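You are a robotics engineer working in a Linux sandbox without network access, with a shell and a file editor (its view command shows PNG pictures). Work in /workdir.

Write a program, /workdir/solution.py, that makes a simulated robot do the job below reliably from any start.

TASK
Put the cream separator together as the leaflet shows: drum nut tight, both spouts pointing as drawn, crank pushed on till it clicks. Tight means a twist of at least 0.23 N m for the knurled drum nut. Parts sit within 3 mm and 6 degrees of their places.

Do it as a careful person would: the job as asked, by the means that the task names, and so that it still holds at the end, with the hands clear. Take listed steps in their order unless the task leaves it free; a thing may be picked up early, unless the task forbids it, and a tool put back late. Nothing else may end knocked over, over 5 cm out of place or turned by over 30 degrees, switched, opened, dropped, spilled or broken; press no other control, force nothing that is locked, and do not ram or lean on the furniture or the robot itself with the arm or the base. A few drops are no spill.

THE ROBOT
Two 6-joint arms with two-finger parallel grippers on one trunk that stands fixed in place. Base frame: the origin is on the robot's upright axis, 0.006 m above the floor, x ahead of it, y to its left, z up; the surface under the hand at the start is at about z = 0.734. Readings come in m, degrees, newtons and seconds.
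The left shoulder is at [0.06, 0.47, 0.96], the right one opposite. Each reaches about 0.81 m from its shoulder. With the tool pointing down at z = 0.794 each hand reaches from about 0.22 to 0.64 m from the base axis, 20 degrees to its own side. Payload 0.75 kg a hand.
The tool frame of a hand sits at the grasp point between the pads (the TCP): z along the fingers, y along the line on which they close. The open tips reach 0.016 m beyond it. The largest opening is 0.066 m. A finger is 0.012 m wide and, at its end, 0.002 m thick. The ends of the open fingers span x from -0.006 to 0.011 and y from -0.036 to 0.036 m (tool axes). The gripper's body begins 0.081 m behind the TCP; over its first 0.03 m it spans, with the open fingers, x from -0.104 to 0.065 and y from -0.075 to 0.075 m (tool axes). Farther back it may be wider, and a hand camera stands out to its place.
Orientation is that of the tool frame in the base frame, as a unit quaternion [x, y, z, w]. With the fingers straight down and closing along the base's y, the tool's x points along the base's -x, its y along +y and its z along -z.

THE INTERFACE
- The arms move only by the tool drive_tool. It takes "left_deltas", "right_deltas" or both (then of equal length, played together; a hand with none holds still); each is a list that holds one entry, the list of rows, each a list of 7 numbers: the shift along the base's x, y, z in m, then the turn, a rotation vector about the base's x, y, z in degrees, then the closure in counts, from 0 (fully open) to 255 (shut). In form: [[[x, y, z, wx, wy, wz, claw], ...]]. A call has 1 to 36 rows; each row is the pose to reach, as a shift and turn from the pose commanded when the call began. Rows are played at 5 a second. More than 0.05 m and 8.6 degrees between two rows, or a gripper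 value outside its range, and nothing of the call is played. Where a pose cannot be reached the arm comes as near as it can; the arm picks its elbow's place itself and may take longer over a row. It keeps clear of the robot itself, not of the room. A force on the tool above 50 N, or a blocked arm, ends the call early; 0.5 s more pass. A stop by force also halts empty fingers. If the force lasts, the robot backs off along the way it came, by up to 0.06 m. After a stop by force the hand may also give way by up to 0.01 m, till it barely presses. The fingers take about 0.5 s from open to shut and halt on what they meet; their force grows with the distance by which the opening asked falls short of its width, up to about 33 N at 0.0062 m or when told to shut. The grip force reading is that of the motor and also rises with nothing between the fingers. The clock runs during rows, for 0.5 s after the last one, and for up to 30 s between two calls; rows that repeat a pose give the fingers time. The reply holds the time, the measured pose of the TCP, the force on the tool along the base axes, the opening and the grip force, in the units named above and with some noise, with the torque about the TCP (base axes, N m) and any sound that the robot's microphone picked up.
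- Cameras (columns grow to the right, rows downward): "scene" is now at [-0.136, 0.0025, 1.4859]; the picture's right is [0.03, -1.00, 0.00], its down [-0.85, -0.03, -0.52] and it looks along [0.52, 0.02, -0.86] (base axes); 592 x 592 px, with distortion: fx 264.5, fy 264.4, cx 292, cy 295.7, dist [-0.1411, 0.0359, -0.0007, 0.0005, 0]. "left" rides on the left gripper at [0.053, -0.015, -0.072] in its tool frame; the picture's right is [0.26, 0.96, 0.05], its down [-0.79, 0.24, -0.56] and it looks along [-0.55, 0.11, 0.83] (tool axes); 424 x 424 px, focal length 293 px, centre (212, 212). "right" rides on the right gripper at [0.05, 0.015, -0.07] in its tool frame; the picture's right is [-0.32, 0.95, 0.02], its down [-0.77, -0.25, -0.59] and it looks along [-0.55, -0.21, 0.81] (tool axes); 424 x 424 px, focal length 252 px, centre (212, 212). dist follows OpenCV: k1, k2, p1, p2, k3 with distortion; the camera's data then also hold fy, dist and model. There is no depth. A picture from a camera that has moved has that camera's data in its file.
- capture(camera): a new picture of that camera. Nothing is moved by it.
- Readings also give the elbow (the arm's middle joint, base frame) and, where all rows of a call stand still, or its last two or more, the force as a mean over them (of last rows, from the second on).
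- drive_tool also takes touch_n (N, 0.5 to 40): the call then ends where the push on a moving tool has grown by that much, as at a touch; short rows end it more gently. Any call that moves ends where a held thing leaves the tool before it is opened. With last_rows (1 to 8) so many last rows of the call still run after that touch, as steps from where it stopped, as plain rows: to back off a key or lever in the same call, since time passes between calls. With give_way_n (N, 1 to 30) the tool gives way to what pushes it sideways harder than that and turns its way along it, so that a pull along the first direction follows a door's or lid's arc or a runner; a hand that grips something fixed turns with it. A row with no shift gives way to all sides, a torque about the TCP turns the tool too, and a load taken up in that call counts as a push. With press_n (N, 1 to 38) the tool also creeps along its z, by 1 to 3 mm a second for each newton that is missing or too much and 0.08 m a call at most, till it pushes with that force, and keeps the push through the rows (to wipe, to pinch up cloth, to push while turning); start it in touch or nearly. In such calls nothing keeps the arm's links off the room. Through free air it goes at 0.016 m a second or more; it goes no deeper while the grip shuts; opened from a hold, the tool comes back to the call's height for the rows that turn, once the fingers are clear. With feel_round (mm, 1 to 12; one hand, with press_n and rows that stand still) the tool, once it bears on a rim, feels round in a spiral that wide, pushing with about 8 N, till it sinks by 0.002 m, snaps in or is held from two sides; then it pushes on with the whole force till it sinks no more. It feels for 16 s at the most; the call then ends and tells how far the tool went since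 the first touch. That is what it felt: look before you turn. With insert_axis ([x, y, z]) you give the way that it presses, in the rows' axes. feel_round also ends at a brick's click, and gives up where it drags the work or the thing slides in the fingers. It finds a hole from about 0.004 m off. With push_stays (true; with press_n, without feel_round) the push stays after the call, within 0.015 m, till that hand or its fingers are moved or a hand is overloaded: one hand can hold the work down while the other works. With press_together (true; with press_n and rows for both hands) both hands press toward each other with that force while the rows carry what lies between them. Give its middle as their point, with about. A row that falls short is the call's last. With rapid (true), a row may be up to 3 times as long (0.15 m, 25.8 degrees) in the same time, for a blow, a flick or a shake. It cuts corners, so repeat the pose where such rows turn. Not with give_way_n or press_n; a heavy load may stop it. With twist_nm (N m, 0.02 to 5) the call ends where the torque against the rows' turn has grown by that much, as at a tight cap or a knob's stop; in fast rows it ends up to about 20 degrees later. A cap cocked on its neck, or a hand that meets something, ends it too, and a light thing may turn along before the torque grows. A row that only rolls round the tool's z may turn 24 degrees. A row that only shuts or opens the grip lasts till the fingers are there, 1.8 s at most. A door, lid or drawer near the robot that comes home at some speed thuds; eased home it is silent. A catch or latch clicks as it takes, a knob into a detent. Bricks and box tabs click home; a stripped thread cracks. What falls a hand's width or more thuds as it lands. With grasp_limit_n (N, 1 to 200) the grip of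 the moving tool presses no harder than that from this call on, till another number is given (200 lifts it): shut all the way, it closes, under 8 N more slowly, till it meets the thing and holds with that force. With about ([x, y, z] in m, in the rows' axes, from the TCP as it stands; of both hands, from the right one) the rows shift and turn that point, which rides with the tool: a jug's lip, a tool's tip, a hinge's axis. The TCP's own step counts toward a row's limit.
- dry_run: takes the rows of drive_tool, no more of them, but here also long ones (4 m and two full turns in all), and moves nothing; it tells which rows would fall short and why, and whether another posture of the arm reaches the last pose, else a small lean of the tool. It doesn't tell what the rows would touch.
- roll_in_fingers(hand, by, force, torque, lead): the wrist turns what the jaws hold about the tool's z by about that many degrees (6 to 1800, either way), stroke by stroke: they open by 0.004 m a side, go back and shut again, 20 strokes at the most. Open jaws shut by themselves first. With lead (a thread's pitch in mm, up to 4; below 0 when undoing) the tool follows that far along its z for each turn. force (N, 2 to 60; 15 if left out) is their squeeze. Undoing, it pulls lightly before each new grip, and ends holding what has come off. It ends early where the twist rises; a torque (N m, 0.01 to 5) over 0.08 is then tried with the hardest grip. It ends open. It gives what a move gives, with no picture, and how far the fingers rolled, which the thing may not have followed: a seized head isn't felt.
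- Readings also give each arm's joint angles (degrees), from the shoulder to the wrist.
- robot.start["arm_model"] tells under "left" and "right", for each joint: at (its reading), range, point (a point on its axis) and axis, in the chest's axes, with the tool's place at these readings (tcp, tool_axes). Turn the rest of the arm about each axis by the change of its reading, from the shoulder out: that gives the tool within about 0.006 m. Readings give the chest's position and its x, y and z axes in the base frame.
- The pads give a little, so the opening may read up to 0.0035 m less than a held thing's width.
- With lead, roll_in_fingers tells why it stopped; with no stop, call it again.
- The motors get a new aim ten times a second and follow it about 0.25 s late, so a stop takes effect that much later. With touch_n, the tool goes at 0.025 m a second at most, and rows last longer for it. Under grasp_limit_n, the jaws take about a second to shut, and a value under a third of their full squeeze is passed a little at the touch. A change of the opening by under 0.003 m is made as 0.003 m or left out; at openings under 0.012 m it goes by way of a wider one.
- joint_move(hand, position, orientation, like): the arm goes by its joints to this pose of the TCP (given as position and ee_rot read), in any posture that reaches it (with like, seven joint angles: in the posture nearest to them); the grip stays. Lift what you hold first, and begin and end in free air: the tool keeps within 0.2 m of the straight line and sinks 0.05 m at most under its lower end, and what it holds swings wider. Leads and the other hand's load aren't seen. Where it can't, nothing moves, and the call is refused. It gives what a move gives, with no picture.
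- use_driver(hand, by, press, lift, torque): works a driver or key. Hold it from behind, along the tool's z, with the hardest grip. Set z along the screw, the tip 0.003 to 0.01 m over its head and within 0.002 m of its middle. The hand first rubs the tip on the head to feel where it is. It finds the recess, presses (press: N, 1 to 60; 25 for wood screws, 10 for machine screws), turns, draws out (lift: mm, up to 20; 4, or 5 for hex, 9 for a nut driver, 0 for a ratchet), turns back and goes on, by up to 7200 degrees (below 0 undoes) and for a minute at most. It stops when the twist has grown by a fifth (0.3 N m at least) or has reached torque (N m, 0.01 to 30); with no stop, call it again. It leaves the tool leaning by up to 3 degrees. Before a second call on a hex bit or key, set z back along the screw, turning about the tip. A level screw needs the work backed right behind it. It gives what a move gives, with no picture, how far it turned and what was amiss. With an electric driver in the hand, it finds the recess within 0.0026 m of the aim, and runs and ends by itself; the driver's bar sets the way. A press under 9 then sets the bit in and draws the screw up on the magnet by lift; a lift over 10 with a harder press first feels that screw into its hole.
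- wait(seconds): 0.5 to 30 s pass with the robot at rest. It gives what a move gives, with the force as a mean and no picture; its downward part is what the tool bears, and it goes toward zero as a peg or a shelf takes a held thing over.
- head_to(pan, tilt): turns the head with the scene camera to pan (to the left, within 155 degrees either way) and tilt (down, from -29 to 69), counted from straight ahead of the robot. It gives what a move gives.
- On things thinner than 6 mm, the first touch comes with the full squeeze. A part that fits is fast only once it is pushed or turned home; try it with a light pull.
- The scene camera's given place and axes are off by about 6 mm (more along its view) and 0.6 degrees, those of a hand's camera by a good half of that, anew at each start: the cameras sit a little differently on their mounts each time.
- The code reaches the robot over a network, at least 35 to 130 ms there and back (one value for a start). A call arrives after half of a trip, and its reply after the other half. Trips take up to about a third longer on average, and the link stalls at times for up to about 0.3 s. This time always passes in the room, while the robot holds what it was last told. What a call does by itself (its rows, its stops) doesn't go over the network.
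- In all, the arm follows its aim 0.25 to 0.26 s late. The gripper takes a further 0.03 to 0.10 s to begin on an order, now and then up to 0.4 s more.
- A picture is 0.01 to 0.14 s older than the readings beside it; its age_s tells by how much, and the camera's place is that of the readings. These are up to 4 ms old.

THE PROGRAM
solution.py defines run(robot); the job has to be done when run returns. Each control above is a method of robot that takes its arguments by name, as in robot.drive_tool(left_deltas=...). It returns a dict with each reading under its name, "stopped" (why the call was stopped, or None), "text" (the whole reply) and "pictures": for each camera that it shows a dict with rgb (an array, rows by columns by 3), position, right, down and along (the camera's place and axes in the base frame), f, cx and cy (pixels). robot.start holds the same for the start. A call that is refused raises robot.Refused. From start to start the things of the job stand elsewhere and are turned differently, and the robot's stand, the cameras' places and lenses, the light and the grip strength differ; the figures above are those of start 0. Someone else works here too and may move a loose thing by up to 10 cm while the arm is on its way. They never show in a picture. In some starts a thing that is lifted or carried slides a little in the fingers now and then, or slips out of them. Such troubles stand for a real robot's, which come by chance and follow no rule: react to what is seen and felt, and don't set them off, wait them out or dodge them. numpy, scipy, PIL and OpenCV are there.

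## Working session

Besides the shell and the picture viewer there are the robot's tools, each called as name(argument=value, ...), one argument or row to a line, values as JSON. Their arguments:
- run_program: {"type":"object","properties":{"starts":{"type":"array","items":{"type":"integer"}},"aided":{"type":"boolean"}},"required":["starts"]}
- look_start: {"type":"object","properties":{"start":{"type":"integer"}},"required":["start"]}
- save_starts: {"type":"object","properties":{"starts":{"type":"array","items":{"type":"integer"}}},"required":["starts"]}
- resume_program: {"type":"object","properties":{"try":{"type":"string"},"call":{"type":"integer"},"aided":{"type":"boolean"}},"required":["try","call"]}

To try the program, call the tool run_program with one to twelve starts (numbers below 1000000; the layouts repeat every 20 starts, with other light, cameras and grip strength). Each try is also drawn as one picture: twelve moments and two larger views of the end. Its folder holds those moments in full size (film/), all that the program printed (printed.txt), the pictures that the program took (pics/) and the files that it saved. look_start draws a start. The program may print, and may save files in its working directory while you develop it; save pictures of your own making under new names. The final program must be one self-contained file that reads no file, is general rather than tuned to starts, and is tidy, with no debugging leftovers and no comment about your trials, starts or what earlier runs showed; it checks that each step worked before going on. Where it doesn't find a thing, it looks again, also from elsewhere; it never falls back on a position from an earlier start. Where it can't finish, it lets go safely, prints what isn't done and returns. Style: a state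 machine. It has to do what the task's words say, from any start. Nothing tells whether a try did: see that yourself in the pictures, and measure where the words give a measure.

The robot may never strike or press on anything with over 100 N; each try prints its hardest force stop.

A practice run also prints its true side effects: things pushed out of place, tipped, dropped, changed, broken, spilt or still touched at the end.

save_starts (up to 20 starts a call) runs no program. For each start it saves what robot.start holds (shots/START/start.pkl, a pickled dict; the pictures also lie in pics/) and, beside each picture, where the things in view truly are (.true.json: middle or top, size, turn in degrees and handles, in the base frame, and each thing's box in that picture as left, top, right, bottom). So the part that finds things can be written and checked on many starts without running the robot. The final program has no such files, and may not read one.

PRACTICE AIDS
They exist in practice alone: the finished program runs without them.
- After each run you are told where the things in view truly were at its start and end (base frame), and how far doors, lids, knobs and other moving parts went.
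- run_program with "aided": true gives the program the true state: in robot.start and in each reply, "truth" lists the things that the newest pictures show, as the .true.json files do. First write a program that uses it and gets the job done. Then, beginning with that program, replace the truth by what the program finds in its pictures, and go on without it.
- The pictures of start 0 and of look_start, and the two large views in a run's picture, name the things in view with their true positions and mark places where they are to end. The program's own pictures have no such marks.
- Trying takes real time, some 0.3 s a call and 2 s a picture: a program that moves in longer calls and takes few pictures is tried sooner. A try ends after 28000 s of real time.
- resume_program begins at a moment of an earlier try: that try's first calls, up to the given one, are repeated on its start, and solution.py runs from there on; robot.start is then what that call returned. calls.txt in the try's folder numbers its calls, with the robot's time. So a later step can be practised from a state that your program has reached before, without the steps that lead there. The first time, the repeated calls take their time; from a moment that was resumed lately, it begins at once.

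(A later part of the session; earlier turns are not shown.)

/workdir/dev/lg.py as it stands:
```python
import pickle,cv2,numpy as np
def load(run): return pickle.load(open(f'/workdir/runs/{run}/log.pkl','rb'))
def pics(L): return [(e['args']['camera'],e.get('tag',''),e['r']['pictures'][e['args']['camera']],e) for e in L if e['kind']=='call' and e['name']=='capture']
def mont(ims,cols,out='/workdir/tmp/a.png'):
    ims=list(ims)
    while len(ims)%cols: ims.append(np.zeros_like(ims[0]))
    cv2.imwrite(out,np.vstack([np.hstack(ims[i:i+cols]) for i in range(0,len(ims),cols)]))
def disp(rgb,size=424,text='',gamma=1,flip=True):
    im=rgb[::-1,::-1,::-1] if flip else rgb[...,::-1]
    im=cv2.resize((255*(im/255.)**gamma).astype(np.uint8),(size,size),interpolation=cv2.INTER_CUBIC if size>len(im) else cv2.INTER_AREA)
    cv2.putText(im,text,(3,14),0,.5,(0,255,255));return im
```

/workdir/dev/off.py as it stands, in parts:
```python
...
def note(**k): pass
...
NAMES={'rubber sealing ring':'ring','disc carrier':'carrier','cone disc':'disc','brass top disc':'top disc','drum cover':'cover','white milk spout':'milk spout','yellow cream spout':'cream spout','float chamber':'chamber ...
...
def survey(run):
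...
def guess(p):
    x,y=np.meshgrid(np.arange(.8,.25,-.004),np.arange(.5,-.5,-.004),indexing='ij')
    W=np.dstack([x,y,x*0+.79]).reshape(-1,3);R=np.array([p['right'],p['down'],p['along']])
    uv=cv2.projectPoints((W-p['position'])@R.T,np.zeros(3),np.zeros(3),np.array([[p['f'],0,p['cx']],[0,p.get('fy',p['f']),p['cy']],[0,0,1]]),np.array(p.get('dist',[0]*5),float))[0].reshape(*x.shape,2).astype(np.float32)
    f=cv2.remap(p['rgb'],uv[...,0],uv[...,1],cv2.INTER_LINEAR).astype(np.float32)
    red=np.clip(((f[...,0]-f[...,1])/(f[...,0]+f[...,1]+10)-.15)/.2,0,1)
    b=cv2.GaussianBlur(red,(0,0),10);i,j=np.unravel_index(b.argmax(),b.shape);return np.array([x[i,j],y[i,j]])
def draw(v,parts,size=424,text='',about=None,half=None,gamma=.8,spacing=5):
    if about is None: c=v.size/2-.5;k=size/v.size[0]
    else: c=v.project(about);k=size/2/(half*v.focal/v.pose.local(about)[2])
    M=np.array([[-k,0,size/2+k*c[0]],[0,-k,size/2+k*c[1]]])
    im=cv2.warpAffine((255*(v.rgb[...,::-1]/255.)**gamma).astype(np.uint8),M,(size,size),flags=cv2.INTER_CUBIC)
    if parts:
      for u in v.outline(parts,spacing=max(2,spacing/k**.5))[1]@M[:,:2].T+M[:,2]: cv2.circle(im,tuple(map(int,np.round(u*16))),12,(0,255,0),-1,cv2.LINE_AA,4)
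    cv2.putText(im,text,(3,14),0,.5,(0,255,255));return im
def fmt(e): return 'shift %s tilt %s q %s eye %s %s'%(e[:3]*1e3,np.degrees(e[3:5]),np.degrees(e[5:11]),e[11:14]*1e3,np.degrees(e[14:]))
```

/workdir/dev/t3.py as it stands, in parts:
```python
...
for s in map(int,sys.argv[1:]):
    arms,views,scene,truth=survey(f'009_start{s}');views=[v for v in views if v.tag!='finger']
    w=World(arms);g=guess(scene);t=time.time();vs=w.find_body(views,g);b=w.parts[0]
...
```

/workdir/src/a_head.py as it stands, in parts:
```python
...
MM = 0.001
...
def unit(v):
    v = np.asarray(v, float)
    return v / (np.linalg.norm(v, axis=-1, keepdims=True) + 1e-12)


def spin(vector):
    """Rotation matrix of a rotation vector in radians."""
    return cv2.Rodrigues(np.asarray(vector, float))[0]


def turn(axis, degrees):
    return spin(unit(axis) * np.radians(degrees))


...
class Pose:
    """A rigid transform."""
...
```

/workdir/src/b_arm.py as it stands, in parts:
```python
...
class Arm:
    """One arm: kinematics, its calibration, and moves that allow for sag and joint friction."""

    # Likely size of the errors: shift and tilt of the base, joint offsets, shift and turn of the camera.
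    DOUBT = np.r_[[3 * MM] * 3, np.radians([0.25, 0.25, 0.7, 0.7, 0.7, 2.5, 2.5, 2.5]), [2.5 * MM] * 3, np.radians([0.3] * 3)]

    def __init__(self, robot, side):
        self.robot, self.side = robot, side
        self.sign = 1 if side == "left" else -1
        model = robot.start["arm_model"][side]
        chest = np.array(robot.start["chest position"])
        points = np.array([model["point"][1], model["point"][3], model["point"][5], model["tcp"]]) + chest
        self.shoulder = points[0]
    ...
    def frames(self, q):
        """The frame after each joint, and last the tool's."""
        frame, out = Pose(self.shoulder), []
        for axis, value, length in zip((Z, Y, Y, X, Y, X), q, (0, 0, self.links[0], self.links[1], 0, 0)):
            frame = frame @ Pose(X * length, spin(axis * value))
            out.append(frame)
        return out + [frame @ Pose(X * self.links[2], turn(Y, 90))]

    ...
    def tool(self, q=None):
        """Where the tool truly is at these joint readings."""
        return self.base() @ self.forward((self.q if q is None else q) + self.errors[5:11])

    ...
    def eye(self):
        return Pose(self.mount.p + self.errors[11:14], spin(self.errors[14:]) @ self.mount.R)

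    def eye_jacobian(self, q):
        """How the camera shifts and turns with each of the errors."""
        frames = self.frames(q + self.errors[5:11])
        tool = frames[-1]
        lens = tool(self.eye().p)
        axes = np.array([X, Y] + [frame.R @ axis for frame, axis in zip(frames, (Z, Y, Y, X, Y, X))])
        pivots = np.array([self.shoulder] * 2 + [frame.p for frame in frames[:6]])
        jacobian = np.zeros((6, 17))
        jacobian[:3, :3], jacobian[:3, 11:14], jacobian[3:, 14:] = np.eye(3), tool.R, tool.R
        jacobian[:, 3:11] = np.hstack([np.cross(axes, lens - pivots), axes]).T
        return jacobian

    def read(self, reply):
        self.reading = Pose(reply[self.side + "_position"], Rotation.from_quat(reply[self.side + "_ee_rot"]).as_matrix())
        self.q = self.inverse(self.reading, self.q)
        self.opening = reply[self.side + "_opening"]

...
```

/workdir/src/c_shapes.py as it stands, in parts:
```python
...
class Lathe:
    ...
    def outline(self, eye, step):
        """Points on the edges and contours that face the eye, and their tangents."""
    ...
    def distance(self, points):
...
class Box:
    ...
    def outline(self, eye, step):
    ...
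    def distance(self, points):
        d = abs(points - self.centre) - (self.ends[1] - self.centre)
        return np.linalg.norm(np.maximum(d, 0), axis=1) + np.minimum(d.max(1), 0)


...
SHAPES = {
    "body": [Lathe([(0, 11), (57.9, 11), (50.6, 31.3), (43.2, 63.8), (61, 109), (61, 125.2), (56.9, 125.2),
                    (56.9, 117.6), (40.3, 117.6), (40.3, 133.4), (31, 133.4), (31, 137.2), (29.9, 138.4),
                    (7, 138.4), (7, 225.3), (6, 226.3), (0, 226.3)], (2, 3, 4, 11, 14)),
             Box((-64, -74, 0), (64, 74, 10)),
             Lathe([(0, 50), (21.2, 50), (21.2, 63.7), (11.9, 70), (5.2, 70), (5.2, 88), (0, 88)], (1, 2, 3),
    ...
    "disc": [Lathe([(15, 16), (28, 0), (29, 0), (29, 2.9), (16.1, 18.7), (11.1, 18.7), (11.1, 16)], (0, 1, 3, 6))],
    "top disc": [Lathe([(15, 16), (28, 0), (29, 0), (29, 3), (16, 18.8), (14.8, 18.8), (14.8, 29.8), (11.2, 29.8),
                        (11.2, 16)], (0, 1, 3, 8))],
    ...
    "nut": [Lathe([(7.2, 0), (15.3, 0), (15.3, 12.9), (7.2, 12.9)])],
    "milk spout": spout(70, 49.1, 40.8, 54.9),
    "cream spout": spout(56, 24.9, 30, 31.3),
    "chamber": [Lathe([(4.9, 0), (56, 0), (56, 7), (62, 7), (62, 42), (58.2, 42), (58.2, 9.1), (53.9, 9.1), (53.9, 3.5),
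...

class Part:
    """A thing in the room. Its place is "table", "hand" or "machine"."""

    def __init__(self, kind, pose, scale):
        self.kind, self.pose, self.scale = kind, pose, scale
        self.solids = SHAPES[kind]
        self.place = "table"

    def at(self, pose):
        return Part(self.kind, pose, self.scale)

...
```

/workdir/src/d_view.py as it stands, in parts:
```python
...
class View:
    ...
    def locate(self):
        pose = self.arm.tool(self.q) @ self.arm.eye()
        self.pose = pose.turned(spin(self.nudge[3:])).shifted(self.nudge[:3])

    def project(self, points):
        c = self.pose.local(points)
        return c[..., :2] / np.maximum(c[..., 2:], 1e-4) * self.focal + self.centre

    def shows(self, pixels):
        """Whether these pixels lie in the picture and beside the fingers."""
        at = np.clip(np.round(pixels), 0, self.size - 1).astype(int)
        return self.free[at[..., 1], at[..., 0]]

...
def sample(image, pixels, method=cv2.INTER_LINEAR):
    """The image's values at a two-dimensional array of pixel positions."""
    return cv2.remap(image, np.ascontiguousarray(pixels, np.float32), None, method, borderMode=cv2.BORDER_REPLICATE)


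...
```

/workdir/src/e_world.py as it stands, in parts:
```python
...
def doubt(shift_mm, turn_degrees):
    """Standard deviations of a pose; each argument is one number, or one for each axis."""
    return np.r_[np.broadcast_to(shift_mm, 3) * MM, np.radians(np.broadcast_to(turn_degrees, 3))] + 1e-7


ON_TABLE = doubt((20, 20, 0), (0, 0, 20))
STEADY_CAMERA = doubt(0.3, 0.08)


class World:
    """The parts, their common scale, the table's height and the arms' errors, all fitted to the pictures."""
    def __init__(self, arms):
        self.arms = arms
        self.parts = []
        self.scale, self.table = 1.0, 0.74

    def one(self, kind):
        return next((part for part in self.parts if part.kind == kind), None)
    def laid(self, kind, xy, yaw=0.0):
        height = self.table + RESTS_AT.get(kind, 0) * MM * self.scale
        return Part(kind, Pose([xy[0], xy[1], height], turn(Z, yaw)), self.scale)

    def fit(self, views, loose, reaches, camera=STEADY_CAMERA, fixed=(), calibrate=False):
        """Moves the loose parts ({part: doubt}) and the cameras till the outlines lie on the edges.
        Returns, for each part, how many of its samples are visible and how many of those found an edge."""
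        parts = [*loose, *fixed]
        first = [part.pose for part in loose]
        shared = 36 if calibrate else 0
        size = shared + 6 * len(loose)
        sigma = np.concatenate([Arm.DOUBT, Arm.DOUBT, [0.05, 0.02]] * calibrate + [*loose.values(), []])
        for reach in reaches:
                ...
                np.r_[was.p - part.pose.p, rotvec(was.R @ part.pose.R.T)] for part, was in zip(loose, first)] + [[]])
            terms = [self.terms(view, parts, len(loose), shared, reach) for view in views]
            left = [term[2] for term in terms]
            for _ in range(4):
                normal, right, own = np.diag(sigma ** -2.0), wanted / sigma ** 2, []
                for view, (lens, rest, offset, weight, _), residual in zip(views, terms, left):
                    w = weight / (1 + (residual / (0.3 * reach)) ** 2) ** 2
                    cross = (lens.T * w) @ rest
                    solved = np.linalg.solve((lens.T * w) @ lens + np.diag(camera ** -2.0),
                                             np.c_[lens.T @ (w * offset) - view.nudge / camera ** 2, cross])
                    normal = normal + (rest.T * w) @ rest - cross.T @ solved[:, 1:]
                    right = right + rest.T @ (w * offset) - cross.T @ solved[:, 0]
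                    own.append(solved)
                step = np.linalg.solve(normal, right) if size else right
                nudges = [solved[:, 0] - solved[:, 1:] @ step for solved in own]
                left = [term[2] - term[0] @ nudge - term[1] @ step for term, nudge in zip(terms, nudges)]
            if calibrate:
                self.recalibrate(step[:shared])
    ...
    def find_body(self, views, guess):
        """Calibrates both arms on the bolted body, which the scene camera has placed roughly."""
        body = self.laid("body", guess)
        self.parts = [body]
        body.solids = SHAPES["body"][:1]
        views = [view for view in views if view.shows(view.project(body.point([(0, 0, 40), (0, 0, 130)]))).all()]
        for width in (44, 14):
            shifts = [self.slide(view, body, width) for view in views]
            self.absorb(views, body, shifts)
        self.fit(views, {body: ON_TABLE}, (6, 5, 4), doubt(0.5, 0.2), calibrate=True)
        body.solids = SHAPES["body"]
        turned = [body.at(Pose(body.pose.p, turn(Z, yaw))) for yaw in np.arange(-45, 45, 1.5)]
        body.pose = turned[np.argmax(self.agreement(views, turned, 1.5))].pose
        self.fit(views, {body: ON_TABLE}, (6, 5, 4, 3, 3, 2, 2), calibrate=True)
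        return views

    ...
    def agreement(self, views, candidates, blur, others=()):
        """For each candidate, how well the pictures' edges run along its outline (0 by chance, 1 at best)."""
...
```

```bash
cd /workdir; cat >> src/e_world.py <<'E'

    def find(self, kind, views, centre, span, count=1):
        """Looks for parts of this kind on the table within span of centre, and enters those that it is sure of."""
        x, y = np.meshgrid(*(c + np.arange(-s, s, 4 * MM) for c, s in zip(centre, span)), indexing="ij")
        places = np.c_[x.ravel(), y.ravel(), np.zeros(x.size)]
        model = self.laid(kind, (0, 0))
        if kind == "crank":
            score, turns = self.crank_votes(views, model, places, x.shape)
        else:
            tall = [part for part in self.parts if part.solids[0].radius > 0.05 or part.place == "hand"]
            votes = sum(view.votes(model, places, tall) for view in views)
            score, turns = votes[:, 0] / (votes[:, 1] + 0.3), np.broadcast_to(np.eye(3), (x.size, 3, 3))
        for part in self.parts:
            if part.place == "table" and part.kind in FOOTPRINT:
                score[np.linalg.norm(places[:, :2] - part.pose.p[:2], axis=1) < self.spacing(kind, part.kind)] = 0
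        grid = score.reshape(x.shape).astype(np.float32)
        peaks = np.flatnonzero((grid == cv2.dilate(grid, np.ones((7, 7)))) & (grid > 0.5 * grid.max()))
        peaks = peaks[np.argsort(-score[peaks])][:count + 5]
        tried = [model.at(Pose(model.pose.p + places[k], turns[k])) for k in peaks]
        tried = sorted(((self.settle(part, views), k, part) for k, part in enumerate(tried)), reverse=True)
        note(kind="find", what=kind, tried=[(round(m, 2), np.round(p.pose.p[:2], 3)) for m, _, p in tried])
        found = []
        for merit, _, part in tried:
            apart = all(np.linalg.norm(part.pose.p - other.pose.p) > self.spacing(kind, kind) for other in found)
            if merit > SURE and apart and len(found) < count:
                found.append(part)
        self.parts += found
        return found

    def spacing(self, a, b):
        return (FOOTPRINT.get(a, 10) + FOOTPRINT.get(b, 10) - 12) * MM * self.scale

    def crank_votes(self, views, model, places, shape):
        """Matches the crank's dark footprint, on either face and at any turn, against the table seen from above."""
        points = places + model.pose.p
        layers = []
        for view in views:
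            pixels, sight = view.project(points), view.pose.p - points
            seen = view.shows(pixels) & (unit(sight)[:, 2] > 0.5)
            if seen.any():
                light = np.log(sample(view.tones, pixels.reshape(*shape, 2))[..., 1:].sum(2).ravel())
                layers.append([(light - np.median(light[seen])) * seen, seen] * unit(sight)[:, 2] ** 4)
        total, weight = np.sum(layers, axis=0) if layers else np.zeros((2, len(places)))
        dark = np.clip(-total / (weight + 1e-3), 0, 0.5).reshape(shape).astype(np.float32)
        cells = np.c_[np.mgrid[-34:35, -34:35].reshape(2, -1).T, np.zeros(69 * 69)] * 4 * MM
        turns = np.array([turn(Z, yaw) @ turn(X, flip) for yaw in range(0, 360, 6) for flip in (0, 180)])
        scores = []
        for R in turns:
            gap = model.at(Pose(R=R)).distance(cells).reshape(69, 69)
            inside, border = gap < MM, (gap > 4 * MM) & (gap < 11 * MM)
            scores.append(cv2.filter2D(dark, -1, inside / inside.sum() - border / border.sum()).ravel())
        return np.max(scores, axis=0), turns[np.argmax(scores, axis=0)]

    def best_views(self, part, views, count=5):
        sizes = [len(view.outline([part], self.parts, 8)[0]) for view in views]
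        return [views[k] for k in np.argsort(sizes)[::-1][:count] if sizes[k]]

    def settle(self, part, views):
        """Fits a part that stands on the table to the pictures that show it best; returns its agreement."""
        views = self.best_views(part, views)
        if not views:
            return 0.0
        still = doubt(0, 0)
        nudges = [view.nudge for view in views]
        if part.kind in SPOUTS:
            part.solids = SHAPES[part.kind][:1]
        self.fit(views, {part: ON_TABLE}, (6, 4, 3))
        if part.kind in SPOUTS:
            pipes = [part.at(Pose(part.pose.p, turn(Z, yaw))) for yaw in range(0, 360, 3)]
            for pipe in pipes:
                pipe.solids = pipe.solids[1:]
            part.pose, part.solids = pipes[np.argmax(self.agreement(views, pipes, 2.0, [part]))].pose, SHAPES[part.kind]
            self.fit(views, {part: ON_TABLE}, (6, 4, 3))
        merit = self.agreement(views, [part], 0.7, self.parts)[0]
        for view, nudge in zip(views, nudges):
            view.nudge = nudge
            view.locate()
        return merit
E
python - <<'E'
s=open('src/e_world.py').read()
s=s.replace("        still = doubt(0, 0)\n","")
s=s.replace("STEADY_CAMERA = doubt(0.3, 0.08)\n","STEADY_CAMERA = doubt(0.3, 0.08)\nSURE = 0.3  # the agreement with the pictures above which a part counts as found\n")
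open('src/e_world.py','w').write(s)
s=open('src/c_shapes.py').read()
s=s.replace('''

class Part:''','''SPOUTS = ("milk spout", "cream spout")
FOOTPRINT = {kind: solids[0].corner[:, 0].max() / MM for kind, solids in SHAPES.items()
             if kind not in ("crank", "plug", "peg", "board", "cross")}


class Part:''')
open('src/c_shapes.py','w').write(s)
E
cd dev; cat > t4.py <<'E'
import off
from off import *
def nt(**k):
    if k['kind']=='find': out.append('%s %s'%(k['what'],'/'.join('%d'%(m*100) for m,p in k['tried'][:10 if k['what']=='disc' else 2])))
off.note=nt
for s in map(int,sys.argv[1:]):
    arms,views,scene,truth=survey(f'009_start{s}');views=[v for v in views if v.tag!='finger'];out=[]
    w=World(arms);g=guess(scene);t=time.time();vs=w.find_body(views,g);b=w.parts[0]
    for v in views: v.locate()
    for grp in (['tank','milk spout','cream spout','chamber','ring','float'],['disc','cover','carrier','top disc','stand','nut','crank']):
        for kind in grp: w.find(kind,views,(.51,b.pose.p[1]),(.34,.7),8 if kind=='disc' else 1)
        w.fit(views,{p:ON_TABLE for p in w.parts},(5,3,2),calibrate=True)
    print(s,'t%.0f'%(time.time()-t),', '.join(out));print('   ',' '.join('%d'%(v.match*100) for v in views))
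    E=[]
    for tr in truth:
        k=NAMES[tr['name']];c=np.array(tr['centre'])
        if k in SPOUTS: c-=turn(Z,tr['yaw']-90)@X*.043*w.scale
        ps=[p for p in w.parts if p.kind==k]
        E.append(np.r_[c[:2],min(((p.pose.p-c)[:2] for p in ps),key=np.linalg.norm) if ps else [1,1]])
    E=np.array(E);A=np.vstack([np.c_[np.ones(len(E)),0*E[:,0],-E[:,1]],np.c_[0*E[:,0],np.ones(len(E)),E[:,0]]]);y=np.r_[E[:,2],E[:,3]];x=np.linalg.lstsq(A,y)[0]
    print('    vs truth',x*1e3,'max res %.1f'%(abs(y-A@x).max()*1e3),'s %.4f z %.4f'%(w.scale,w.table))
    pickle.dump(dict(parts=[(p.kind,p.pose.p,p.pose.R) for p in w.parts],s=w.scale,z=w.table,err=[a.errors for a in arms],nudge=[v.nudge for v in views]),open(f'w{s}.pkl','wb'))
E
python t4.py 0 1 2 3 4 > ../tmp/o1 2>&1 & python t4.py 5 6 7 8 9 > ../tmp/o2 2>&1; wait; cat ../tmp/o1 ../tmp/o2
```

```text
0 t19 tank 61, milk spout 79/62, cream spout 81/54, chamber 63/21, ring 76/39, float 84/42, disc 55/50/46/46/43/42/41/37/36/33, cover 44/16, carrier 32/26, top disc 41/38, stand 43/19, nut 35/23, crank 37/6
    40 47 71 65 67 62 64 68 58 70 70 55 48 62 34 72 61 63 66 72 67 62 68 61 59 43
    vs truth [-23.99 -44.66 -31.27] max res 863.7 s 1.0563 z 0.7139
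1 t19 tank 77, milk spout 78/49, cream spout 88/40, chamber 75, ring 85/47, float 80/57, disc 83/70/69/67/64/57/55/50/28, cover 76/10, carrier 83/22, top disc 53/43, stand 82, nut 69/24, crank 70/22
    89 75 76 84 77 82 81 81 83 78 89 86 85 82 86 86 84 86 82 87 83 82 85 88 87 88
    vs truth [-2.43 -1.09 11.43] max res 1.3 s 1.0211 z 0.7510
2 t19 tank 76, milk spout 82/48, cream spout 83/28, chamber 54, ring 86/54, float 90/48, disc 86/73/72/71/70/62/55/54/33, cover 65/25, carrier 75/28, top disc 51/32, stand 63/36, nut 74/37, crank 60/27
    84 84 79 69 75 78 86 80 74 75 81 87 87 86 92 82 74 79 78 79 75 70 75 76 81 84
    vs truth [-5.14 -1.93  1.42] max res 1.4 s 0.9728 z 0.7367
3 t18 tank 82, milk spout 81/42, cream spout 87, chamber 66, ring 68/53, float 74/45, disc 62/61/59/56/54/52/50/45, cover 73/8, carrier 78/50, top disc 77/44, stand 56/28, nut 64/31, crank 74/20
    74 72 76 75 78 74 79 81 77 79 85 76 70 83 93 80 62 75 70 74 76 69 75 81 69 67
    vs truth [1.32 1.01 0.51] max res 3.0 s 1.0087 z 0.7516
4 t18 tank 76, milk spout 80/48, cream spout 86/36, chamber 56/27, ring 86/50, float 91/47, disc 84/79/76/73/71/69/60/59/42, cover 82, carrier 77/37, top disc 62/47, stand 57/39, nut 83/31, crank 68/6
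    82 89 81 77 84 84 83 84 77 81 83 86 85 80 74 86 75 80 73 79 76 69 72 78 80 78
    vs truth [ -1.32   3.38 -12.98] max res 2.0 s 0.9536 z 0.7449
5 t19 tank 73, milk spout 79/47, cream spout 87/38, chamber 59/23, ring 81/48, float 89/45, disc 51/35/34/31/30/28/28/27/2, cover 44/23, carrier 40/28, top disc 59/56, stand 49/48, nut 60/40, crank 37/5
    41 50 64 62 67 64 78 68 62 63 66 64 51 77 71 67 53 58 59 64 60 59 62 60 56 54
    vs truth [-6.45  3.21  4.9 ] max res 199.9 s 0.9330 z 0.7584
6 t20 tank 80, milk spout 76/55, cream spout 84/33, chamber 63, ring 78/45, float 90/42, disc 45/45/39/37/32/26/24, cover 33/22, carrier 60/28, top disc 62/57, stand 48/38, nut 76/32, crank 23/12
    47 62 80 71 77 75 79 74 80 78 73 74 67 87 94 89 74 83 71 78 77 67 72 69 67 75
    vs truth [  6.24 -12.98 -10.53] max res 398.2 s 0.9700 z 0.7634
7 t20 tank 72, milk spout 71/40, cream spout 81/35, chamber 55, ring 86/48, float 63/48, disc 52/49/48/45/39/39/34/32/26/6, cover 59/17, carrier 39/23, top disc 51/42, stand 51/28, nut 64/32, crank 27/20
    53 52 53 50 56 53 61 56 52 52 52 59 47 74 77 71 52 58 61 62 59 54 54 57 57 56
    vs truth [  5.37 -49.95  60.25] max res 295.7 s 0.9501 z 0.7474
8 t18 tank 77, milk spout 83/54, cream spout 86/40, chamber 62, ring 85/45, float 90/38, disc 84/74/71/67/61/61/59/50/24, cover 72/9, carrier 76, top disc 50/32, stand 68/28, nut 73/22, crank 61/10
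    83 71 75 73 75 77 81 82 78 74 83 84 75 88 59 78 76 75 75 82 76 76 71 82 82 78
    vs truth [-0.51 -0.14  5.3 ] max res 2.0 s 1.0355 z 0.7331
9 t19 tank 76/27, milk spout 79/57, cream spout 82/49, chamber 65, ring 79/43, float 73/56, disc 73/67/66/61/59/52/52/51/49/36, cover 69, carrier 65/26, top disc 48/37, stand 65/27, nut 31/28, crank 62/28
    91 68 79 60 70 68 72 73 62 73 70 60 75 70 69 84 57 66 61 64 65 54 62 60 55 66
    vs truth [ -2.68 -18.47  11.85] max res 242.2 s 0.9336 z 0.7283
```

```bash
cd /workdir/dev; cat > t5.py <<'E'
from off import *
for s in range(10):
    d=pickle.load(open(f'w{s}.pkl','rb'));n=np.array(d['nudge'])
    for k,e in enumerate(d['err']): m=n[13*k:13*k+13];print(s,fmt(e),'nudge %.2f %.2f'%(np.sqrt((m[:,:3]**2).mean())*1e3,np.degrees(np.sqrt((m[:,3:]**2).mean()))))
E
python t5.py
```

```text
0 shift [0.92 0.27 0.78] tilt [0.31 0.54] q [ 0.95 -0.51  0.04 -1.46  0.37 -2.74] eye [-0.55 -2.6   0.67] [ 0.05  0.81 -0.  ] nudge 0.10 0.05
0 shift [-0.96 -0.24 -0.76] tilt [-0.38  0.41] q [-0.14 -0.85  0.47  1.2  -2.04 -0.6 ] eye [-1.43 -0.08 -1.23] [ 0.23  0.65 -0.01] nudge 0.11 0.07
1 shift [ 1.94 -0.74  0.28] tilt [0.24 0.26] q [ 0.64 -0.13 -0.26  0.22  3.23  0.82] eye [-1.26 -1.41 -2.83] [ 0.17 -0.1   0.03] nudge 0.14 0.03
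1 shift [-1.79  0.76 -0.29] tilt [-0.09  0.06] q [ 0.99  0.   -0.08 -1.3  -1.28  2.13] eye [-1.72 -4.06  2.87] [-0.18 -0.2   0.08] nudge 0.08 0.02
2 shift [ 1.49  0.16 -0.53] tilt [-0.21  0.07] q [ 0.88  0.15 -0.03 -2.6   1.52  1.81] eye [-0.01  0.88 -0.31] [ 0.4  -0.43  0.02] nudge 0.19 0.06
2 shift [-1.17 -0.27  0.54] tilt [0.04 0.33] q [ 0.23  0.06 -0.25 -0.53  0.92  1.2 ] eye [ 2.74 -0.97 -2.67] [-0.01 -0.55  0.04] nudge 0.13 0.05
3 shift [-0.25 -0.57  1.57] tilt [0.26 0.14] q [-0.12 -0.07 -0.11  0.96 -0.35 -0.67] eye [ 3.45 -0.84 -7.71] [ 0.06 -0.23 -0.01] nudge 0.19 0.06
3 shift [ 0.23  0.47 -1.57] tilt [0.17 0.24] q [-0.08 -0.25 -0.1   0.22 -0.66  2.73] eye [ 2.8  -0.86 -2.04] [-0.15 -0.45  0.06] nudge 0.15 0.05
4 shift [-3.26  1.27 -0.49] tilt [ 0.14 -0.02] q [-1.32  0.43 -0.7   1.75 -1.51  2.68] eye [ 7.98  3.82 -5.43] [-0.41 -0.02 -0.04] nudge 0.12 0.05
4 shift [ 3.51 -1.34  0.51] tilt [0.27 0.06] q [-1.74 -0.01  0.5   3.29  2.33  3.42] eye [-1.66  1.78  2.29] [0.16 0.05 0.02] nudge 0.14 0.04
5 shift [-1.94  2.89 -2.06] tilt [-0.02 -0.12] q [-0.72  0.01 -0.33  1.25 -0.49 -0.7 ] eye [ 4.95 -3.31 -6.95] [ 0.39 -0.24  0.01] nudge 0.12 0.05
5 shift [ 1.91 -2.96  2.04] tilt [ 0.11 -0.76] q [-1.04  0.45  0.29  3.93  0.72  0.78] eye [-0.97 -2.8   1.41] [ 0.33 -0.15  0.05] nudge 0.11 0.04
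6 shift [ 0.34  2.62 -0.4 ] tilt [-0.25 -0.31] q [ 0.1   0.21 -0.15 -1.3   0.77  2.12] eye [2.51 3.28 1.49] [-0.01 -0.3  -0.02] nudge 0.18 0.05
6 shift [-0.29 -2.6   0.39] tilt [ 0.21 -0.09] q [ 0.24 -0.09  0.04 -0.31  0.37 -0.44] eye [ 1.1  -1.57  0.22] [ 0.16 -0.17  0.02] nudge 0.09 0.05
7 shift [-2.13  0.96 -0.27] tilt [ 0.35 -0.  ] q [-2.19  0.2  -0.39  4.68 -1.97 -2.42] eye [ 1.79 -6.83 -3.55] [-0.05 -0.38  0.04] nudge 0.14 0.05
7 shift [ 2.38 -0.98  0.28] tilt [0.18 0.4 ] q [ 0.15 -0.13 -0.16 -1.    0.69 -1.96] eye [-1.34  4.85  0.45] [-0.07 -0.81 -0.09] nudge 0.11 0.05
8 shift [ 1.39 -1.43  0.51] tilt [0.39 0.46] q [ 0.17 -0.73  0.06  0.59  1.91  0.92] eye [-0.1  -1.45  1.16] [0.11 0.27 0.03] nudge 0.14 0.06
8 shift [-1.27  1.59 -0.54] tilt [-0.49  0.65] q [ 1.07 -0.93 -0.07 -2.25 -0.6   1.13] eye [-4.07  0.18  3.9 ] [ 0.06  0.11 -0.  ] nudge 0.15 0.05
9 shift [-1.42 -0.62  0.99] tilt [0.43 0.19] q [-0.47 -0.46  0.23  1.88 -1.17  0.41] eye [-0.07 -1.38  3.09] [0.02 0.44 0.03] nudge 0.22 0.07
9 shift [ 1.3   0.4  -1.02] tilt [-0.04  0.15] q [-0.81 -0.07 -0.34  2.18  0.34  1.88] eye [-2.24 -0.37  1.67] [0.08 0.63 0.03] nudge 0.15 0.04
```

```bash
cd /workdir; python - <<'E'
s=open('src/e_world.py').read()
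s=s.replace("self.scale, self.table = 1.0, 0.74\n","self.scale, self.table = 1.0, 0.74\n        self.camera = ROUGH_CAMERA\n")
s=s.replace("STEADY_CAMERA = doubt(0.3, 0.08)\n","ROUGH_CAMERA, STEADY_CAMERA = doubt(1.0, 0.3), doubt(0.3, 0.08)\n")
s=s.replace("reaches, camera=STEADY_CAMERA, fixed=(), calibrate=False","reaches, fixed=(), calibrate=False")
s=s.replace("np.diag(camera ** -2.0)","np.diag(self.camera ** -2.0)").replace("view.nudge / camera ** 2","view.nudge / self.camera ** 2")
s=s.replace("(6, 5, 4), doubt(0.5, 0.2), calibrate=True)","(6, 5, 4), calibrate=True)")
open('src/e_world.py','w').write(s)
s=open('src/b_arm.py').read()
s=s.replace("np.radians([0.25, 0.25, 0.7, 0.7, 0.7, 2.5, 2.5, 2.5]), [2.5 * MM] * 3, np.radians([0.3] * 3)]","np.radians([0.2, 0.2, 0.9, 0.5, 0.5, 2, 2, 2]),\n                  2.5 * MM, 2.5 * MM, 4 * MM, np.radians([0.3] * 3)]")
s=s.replace("return Pose(self.mount.p + self.errors[11:14], spin(self.errors[14:]) @ self.mount.R)","return self.mount @ Pose(self.errors[11:14], spin(self.errors[14:]))")
s=s.replace("""        tool = frames[-1]
        lens = tool(self.eye().p)
""","""        lens = frames[-1] @ self.eye()
""").replace("np.eye(3), tool.R, tool.R","np.eye(3), lens.R, lens.R").replace("lens - pivots","lens.p - pivots")
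open('src/b_arm.py','w').write(s)
s=open('dev/t4.py').read()
a=s.index("    for grp in");b=s.index("    print(s,'t%")
s=s[:a]+"""    for rnd in (0,1):
      w.parts=w.parts[:1];out=[]
      for grp in (['tank','milk spout','cream spout','chamber','ring','float'],['disc','cover'],['carrier','top disc','stand','nut','crank'])[:2+rnd]:
        for kind in grp: w.find(kind,views,(.51,b.pose.p[1]),(.34,.7),(8 if rnd else 5) if kind=='disc' else 1)
        if not rnd: w.fit(views,{p:ON_TABLE for p in w.parts},(7,5,3,3),calibrate=True)
      w.camera=STEADY_CAMERA
      w.fit(views,{p:ON_TABLE for p in w.parts},(4,3,2,2),calibrate=True)
"""+s[b:]
open('dev/t4.py','w').write(s)
E
cd dev; python t4.py 0 1 2 3 4 > ../tmp/o1 2>&1 & python t4.py 5 6 7 8 9 > ../tmp/o2 2>&1; wait; cat ../tmp/o1 ../tmp/o2; python t5.py
```

```text
0 t30 tank 50/20, milk spout 71/64, cream spout 64/57, chamber 60/23, ring 63/39, float 79/42, disc 53/51/49/46/46/45/45/43/40/36, cover 39/18, carrier 24/20, top disc 48/37, stand 44/22, nut 38/32, crank 30/12
    45 39 62 56 60 59 62 62 54 60 67 56 52 39 24 68 60 58 62 63 60 60 63 61 53 48
    vs truth [ 35.01  32.72 -51.2 ] max res 985.7 s 1.0570 z 0.7195
1 t28 tank 74/23, milk spout 72/64, cream spout 84/64, chamber 65, ring 80/38, float 71/50, disc 55/44/43/43/42/42/41/41/40/34, cover 75, carrier 70/26, top disc 43/36, stand 49, nut 68/32, crank 63/19
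    50 44 62 66 65 67 70 66 65 62 67 63 49 71 70 69 62 64 61 64 65 65 62 67 54 53
    vs truth [  5.   -45.28  14.26] max res 663.3 s 1.0208 z 0.7400
2 t29 tank 77, milk spout 82/57, cream spout 84/32, chamber 59, ring 85/54, float 90/53, disc 84/78/70/70/67/62/55/54/34, cover 67/24, carrier 76/28, top disc 54/51, stand 63/49, nut 37/30, crank 59/28
    90 89 88 78 83 81 85 82 81 82 82 82 80 88 89 86 76 84 81 82 79 77 81 83 80 80
    vs truth [-12.72 -39.97  15.15] max res 496.1 s 0.9688 z 0.7244
3 t28 tank 80/26, milk spout 78/62, cream spout 82/43, chamber 73, ring 67/51, float 77/54, disc 74/65/61/61/59/56/55/54/50, cover 82, carrier 78, top disc 36/33, stand 30/22, nut 30/27, crank 59/30
    90 86 75 63 62 66 65 63 63 69 71 65 68 75 52 64 60 62 65 73 68 62 68 69 64 64
    vs truth [ -1.29 -26.25   3.23] max res 322.1 s 1.0036 z 0.7324
4 t27 tank 77, milk spout 80/50, cream spout 86/38, chamber 56/27, ring 85/48, float 91/48, disc 85/79/75/72/70/67/57/57/43, cover 83, carrier 78/35, top disc 63/49, stand 57/44, nut 83/34, crank 69/18
    85 90 82 83 84 86 86 84 81 82 87 88 86 85 81 84 75 81 79 83 77 77 76 83 83 82
    vs truth [ -0.48   3.49 -15.55] max res 1.1 s 0.9510 z 0.7440
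5 t29 tank 74, milk spout 82/49, cream spout 88/42, chamber 63, ring 81/46, float 90/47, disc 82/69/68/63/61/59/56/52/33, cover 67/16, carrier 76/37, top disc 60/43, stand 65/33, nut 83, crank 41/15
    88 57 68 66 70 70 81 70 65 65 72 74 67 77 74 70 59 58 57 68 60 61 64 67 66 61
    vs truth [-1.48  3.36 -5.19] max res 2.1 s 0.9340 z 0.7520
6 t29 tank 78, milk spout 75/51, cream spout 83/30, chamber 62, ring 78/47, float 90/42, disc 65/62/62/60/53/51/49/37/27, cover 63/16, carrier 75/24, top disc 46/31, stand 61/13, nut 77/31, crank 73/13
    90 55 78 65 66 65 70 67 67 70 69 69 70 88 92 84 74 74 71 75 75 67 71 66 75 79
    vs truth [-4.64 -0.58 -3.48] max res 3.2 s 0.9734 z 0.7443
7 t29 tank 75, milk spout 84/44, cream spout 86/40, chamber 59, ring 86/52, float 77/46, disc 79/73/71/68/65/63/62/52/40, cover 78, carrier 69/31, top disc 56/41, stand 69/31, nut 79/35, crank 67/16
    86 64 70 67 74 72 71 65 58 59 69 77 66 72 77 76 69 70 67 71 72 62 67 70 76 82
    vs truth [ 1.96  2.37 -9.03] max res 1.7 s 0.9438 z 0.7415
8 t27 tank 77, milk spout 83/51, cream spout 86/34, chamber 55/24, ring 85/50, float 90/41, disc 86/72/60/59/52/51/46/39/25, cover 69, carrier 77/19, top disc 34/31, stand 53/18, nut 39, crank 27/4
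    87 85 86 85 81 86 86 84 84 85 87 90 87 85 84 84 79 79 84 85 81 81 81 85 84 73
    vs truth [-1.09 -0.75  7.69] max res 1.1 s 1.0379 z 0.7229
9 t28 tank 76/26, milk spout 78/61, cream spout 85/39, chamber 68, ring 79/44, float 70/59, disc 74/71/67/66/65/60/57/56/54/31, cover 64, carrier 65/25, top disc 48/41, stand 65/28, nut 28/22, crank 68/24
    90 87 75 61 69 67 68 65 62 68 68 59 73 67 70 69 56 57 60 62 62 59 59 58 60 63
    vs truth [ -2.11 -19.03  10.97] max res 241.8 s 0.9303 z 0.7238
0 shift [ 0.63 -0.42 -0.67] tilt [0.08 0.38] q [ 1.01 -0.51  0.13 -1.45  0.44 -2.69] eye [-2.45 -1.28 -0.63] [0.64 0.12 0.01] nudge 0.07 0.05
0 shift [-0.7   0.37  0.64] tilt [-0.27  0.16] q [-0.11 -0.33  0.23  1.2  -1.85 -0.86] eye [-0.95  1.1  -2.13] [ 0.32 -0.19 -0.16] nudge 0.06 0.04
1 shift [ 1.35 -0.68 -0.26] tilt [0.48 0.26] q [ 0.73 -0.44 -0.06  0.24  3.14  0.72] eye [-1.35  4.4   0.29] [ 0.4  -0.19 -0.08] nudge 0.11 0.05
1 shift [-1.26  0.62  0.25] tilt [-0.15  0.36] q [ 1.14 -0.55  0.34 -1.36 -1.65  2.28] eye [-2.15  0.94  7.41] [ 0.21 -0.07  0.06] nudge 0.16 0.06
2 shift [0.68 0.66 0.97] tilt [0.08 0.09] q [ 0.92 -0.37  0.27 -2.6   1.2   1.67] eye [-0.22  0.94  6.15] [ 0.29 -0.23 -0.13] nudge 0.13 0.07
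2 shift [-0.72 -0.51 -0.91] tilt [-0.04  0.31] q [ 0.19 -0.1  -0.36 -0.46  0.88  1.22] eye [-0.06  1.24  0.27] [ 0.04 -0.08 -0.03] nudge 0.13 0.04
3 shift [-0.18  1.3   1.5 ] tilt [0.3  0.25] q [-0.55 -0.9   0.91  1.08 -1.03 -1.13] eye [-0.42  2.65 -0.37] [0.5  0.08 0.05] nudge 0.22 0.07
3 shift [ 0.3  -1.35 -1.48] tilt [0.06 0.49] q [ 0.13 -1.03  0.68  0.17 -1.12  3.21] eye [ 0.92 -0.05  3.75] [ 0.3  -0.19 -0.05] nudge 0.20 0.07
4 shift [-2.32  2.09 -0.41] tilt [ 0.17 -0.01] q [-1.49  0.19 -0.47  1.7  -1.75  2.57] eye [ 4.66 -1.65 -5.96] [0.14 0.41 0.33] nudge 0.14 0.05
4 shift [ 2.25 -2.    0.41] tilt [ 0.27 -0.05] q [-1.8   0.04  0.56  3.26  2.23  3.47] eye [ 2.91 -0.15  4.4 ] [ 0.2  -0.27 -0.16] nudge 0.16 0.03
5 shift [-1.05  1.88 -1.  ] tilt [ 0.23 -0.1 ] q [-0.57  0.02 -0.15  1.16 -0.57 -0.48] eye [-1.28 -0.52 -8.88] [-0.15 -0.52 -0.36] nudge 0.14 0.04
5 shift [ 1.36 -1.78  0.96] tilt [ 0.2 -0.4] q [-1.29  0.47  0.18  3.92  0.79  0.83] eye [-1.32  0.42  1.6 ] [-0.27 -0.3  -0.19] nudge 0.10 0.05
6 shift [ 0.48  1.79 -2.91] tilt [-0.2  0. ] q [ 0.27  0.19 -0.19 -1.31  0.84  2.2 ] eye [ 4.15 -1.9  -0.57] [-0.26 -0.09 -0.1 ] nudge 0.16 0.06
6 shift [-0.21 -1.63  2.99] tilt [-0.03  0.12] q [ 0.22 -0.18  0.45 -0.3   0.14 -0.42] eye [-2.83 -2.29  0.01] [-0.41  0.01  0.07] nudge 0.10 0.05
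7 shift [-1.12 -2.38  0.39] tilt [0.58 0.17] q [-1.9  -0.13 -0.32  4.64 -1.79 -2.19] eye [-3.77 -1.18 -4.72] [-0.33 -0.24 -0.16] nudge 0.15 0.05
7 shift [ 1.58  2.55 -0.39] tilt [0.2  0.44] q [-0.05 -0.09 -0.18 -1.07  0.75 -1.81] eye [4.26 0.22 0.91] [-0.66  0.44  0.18] nudge 0.12 0.06
8 shift [ 0.86 -1.11  1.85] tilt [0.27 0.43] q [ 0.2  -0.36 -0.04  0.64  1.93  0.94] eye [-0.51 -1.3  -1.49] [-0.06 -0.13 -0.05] nudge 0.08 0.03
8 shift [-0.96  0.92 -1.74] tilt [0.01 0.29] q [ 1.19 -0.29 -0.18 -2.28 -0.61  1.15] eye [0.66 1.47 3.03] [-0.04  0.01  0.03] nudge 0.11 0.04
9 shift [-0.98 -0.19  1.2 ] tilt [ 0.23 -0.01] q [-0.71 -0.33  0.44  1.96 -1.38  0.23] eye [-2.14 -1.42  4.23] [0.63 0.13 0.19] nudge 0.20 0.08
9 shift [ 0.92  0.01 -1.19] tilt [-0.09  0.11] q [-0.73 -0.14 -0.34  2.08  0.35  1.98] eye [-0.19  1.21  4.92] [ 0.82 -0.17 -0.12] nudge 0.13 0.08
```

```bash
cd /workdir/dev; cat >> off.py <<'E'
def restore(s):
    arms,views,scene,truth=survey(f'009_start{s}');fv=[v for v in views if v.tag=='finger'];views=[v for v in views if v.tag!='finger']
    d=pickle.load(open(f'/workdir/dev/w{s}.pkl','rb'));w=World(arms);w.scale,w.table=d['s'],d['z'];w.parts=[Part(k,Pose(p,R),w.scale) for k,p,R in d['parts']];w.camera=STEADY_CAMERA
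    for a,e in zip(arms,d['err']): a.errors=e
    for v,n in zip(views,d['nudge']): v.nudge=n
    for v in views+fv: v.locate()
    return w,views,fv,truth
E
python - <<'E'
from off import *
w,views,fv,truth=restore(5)
ims=[draw(v,w.parts,620,str(i)) for i,v in enumerate(views) if i in(1,6,12)]
w,views,fv,truth=restore(0)
ims+=[draw(v,w.parts,620,str(i)) for i,v in enumerate(views) if i in(1,6,14)]
mont(ims,3)
E
```

```text
(no output)
```

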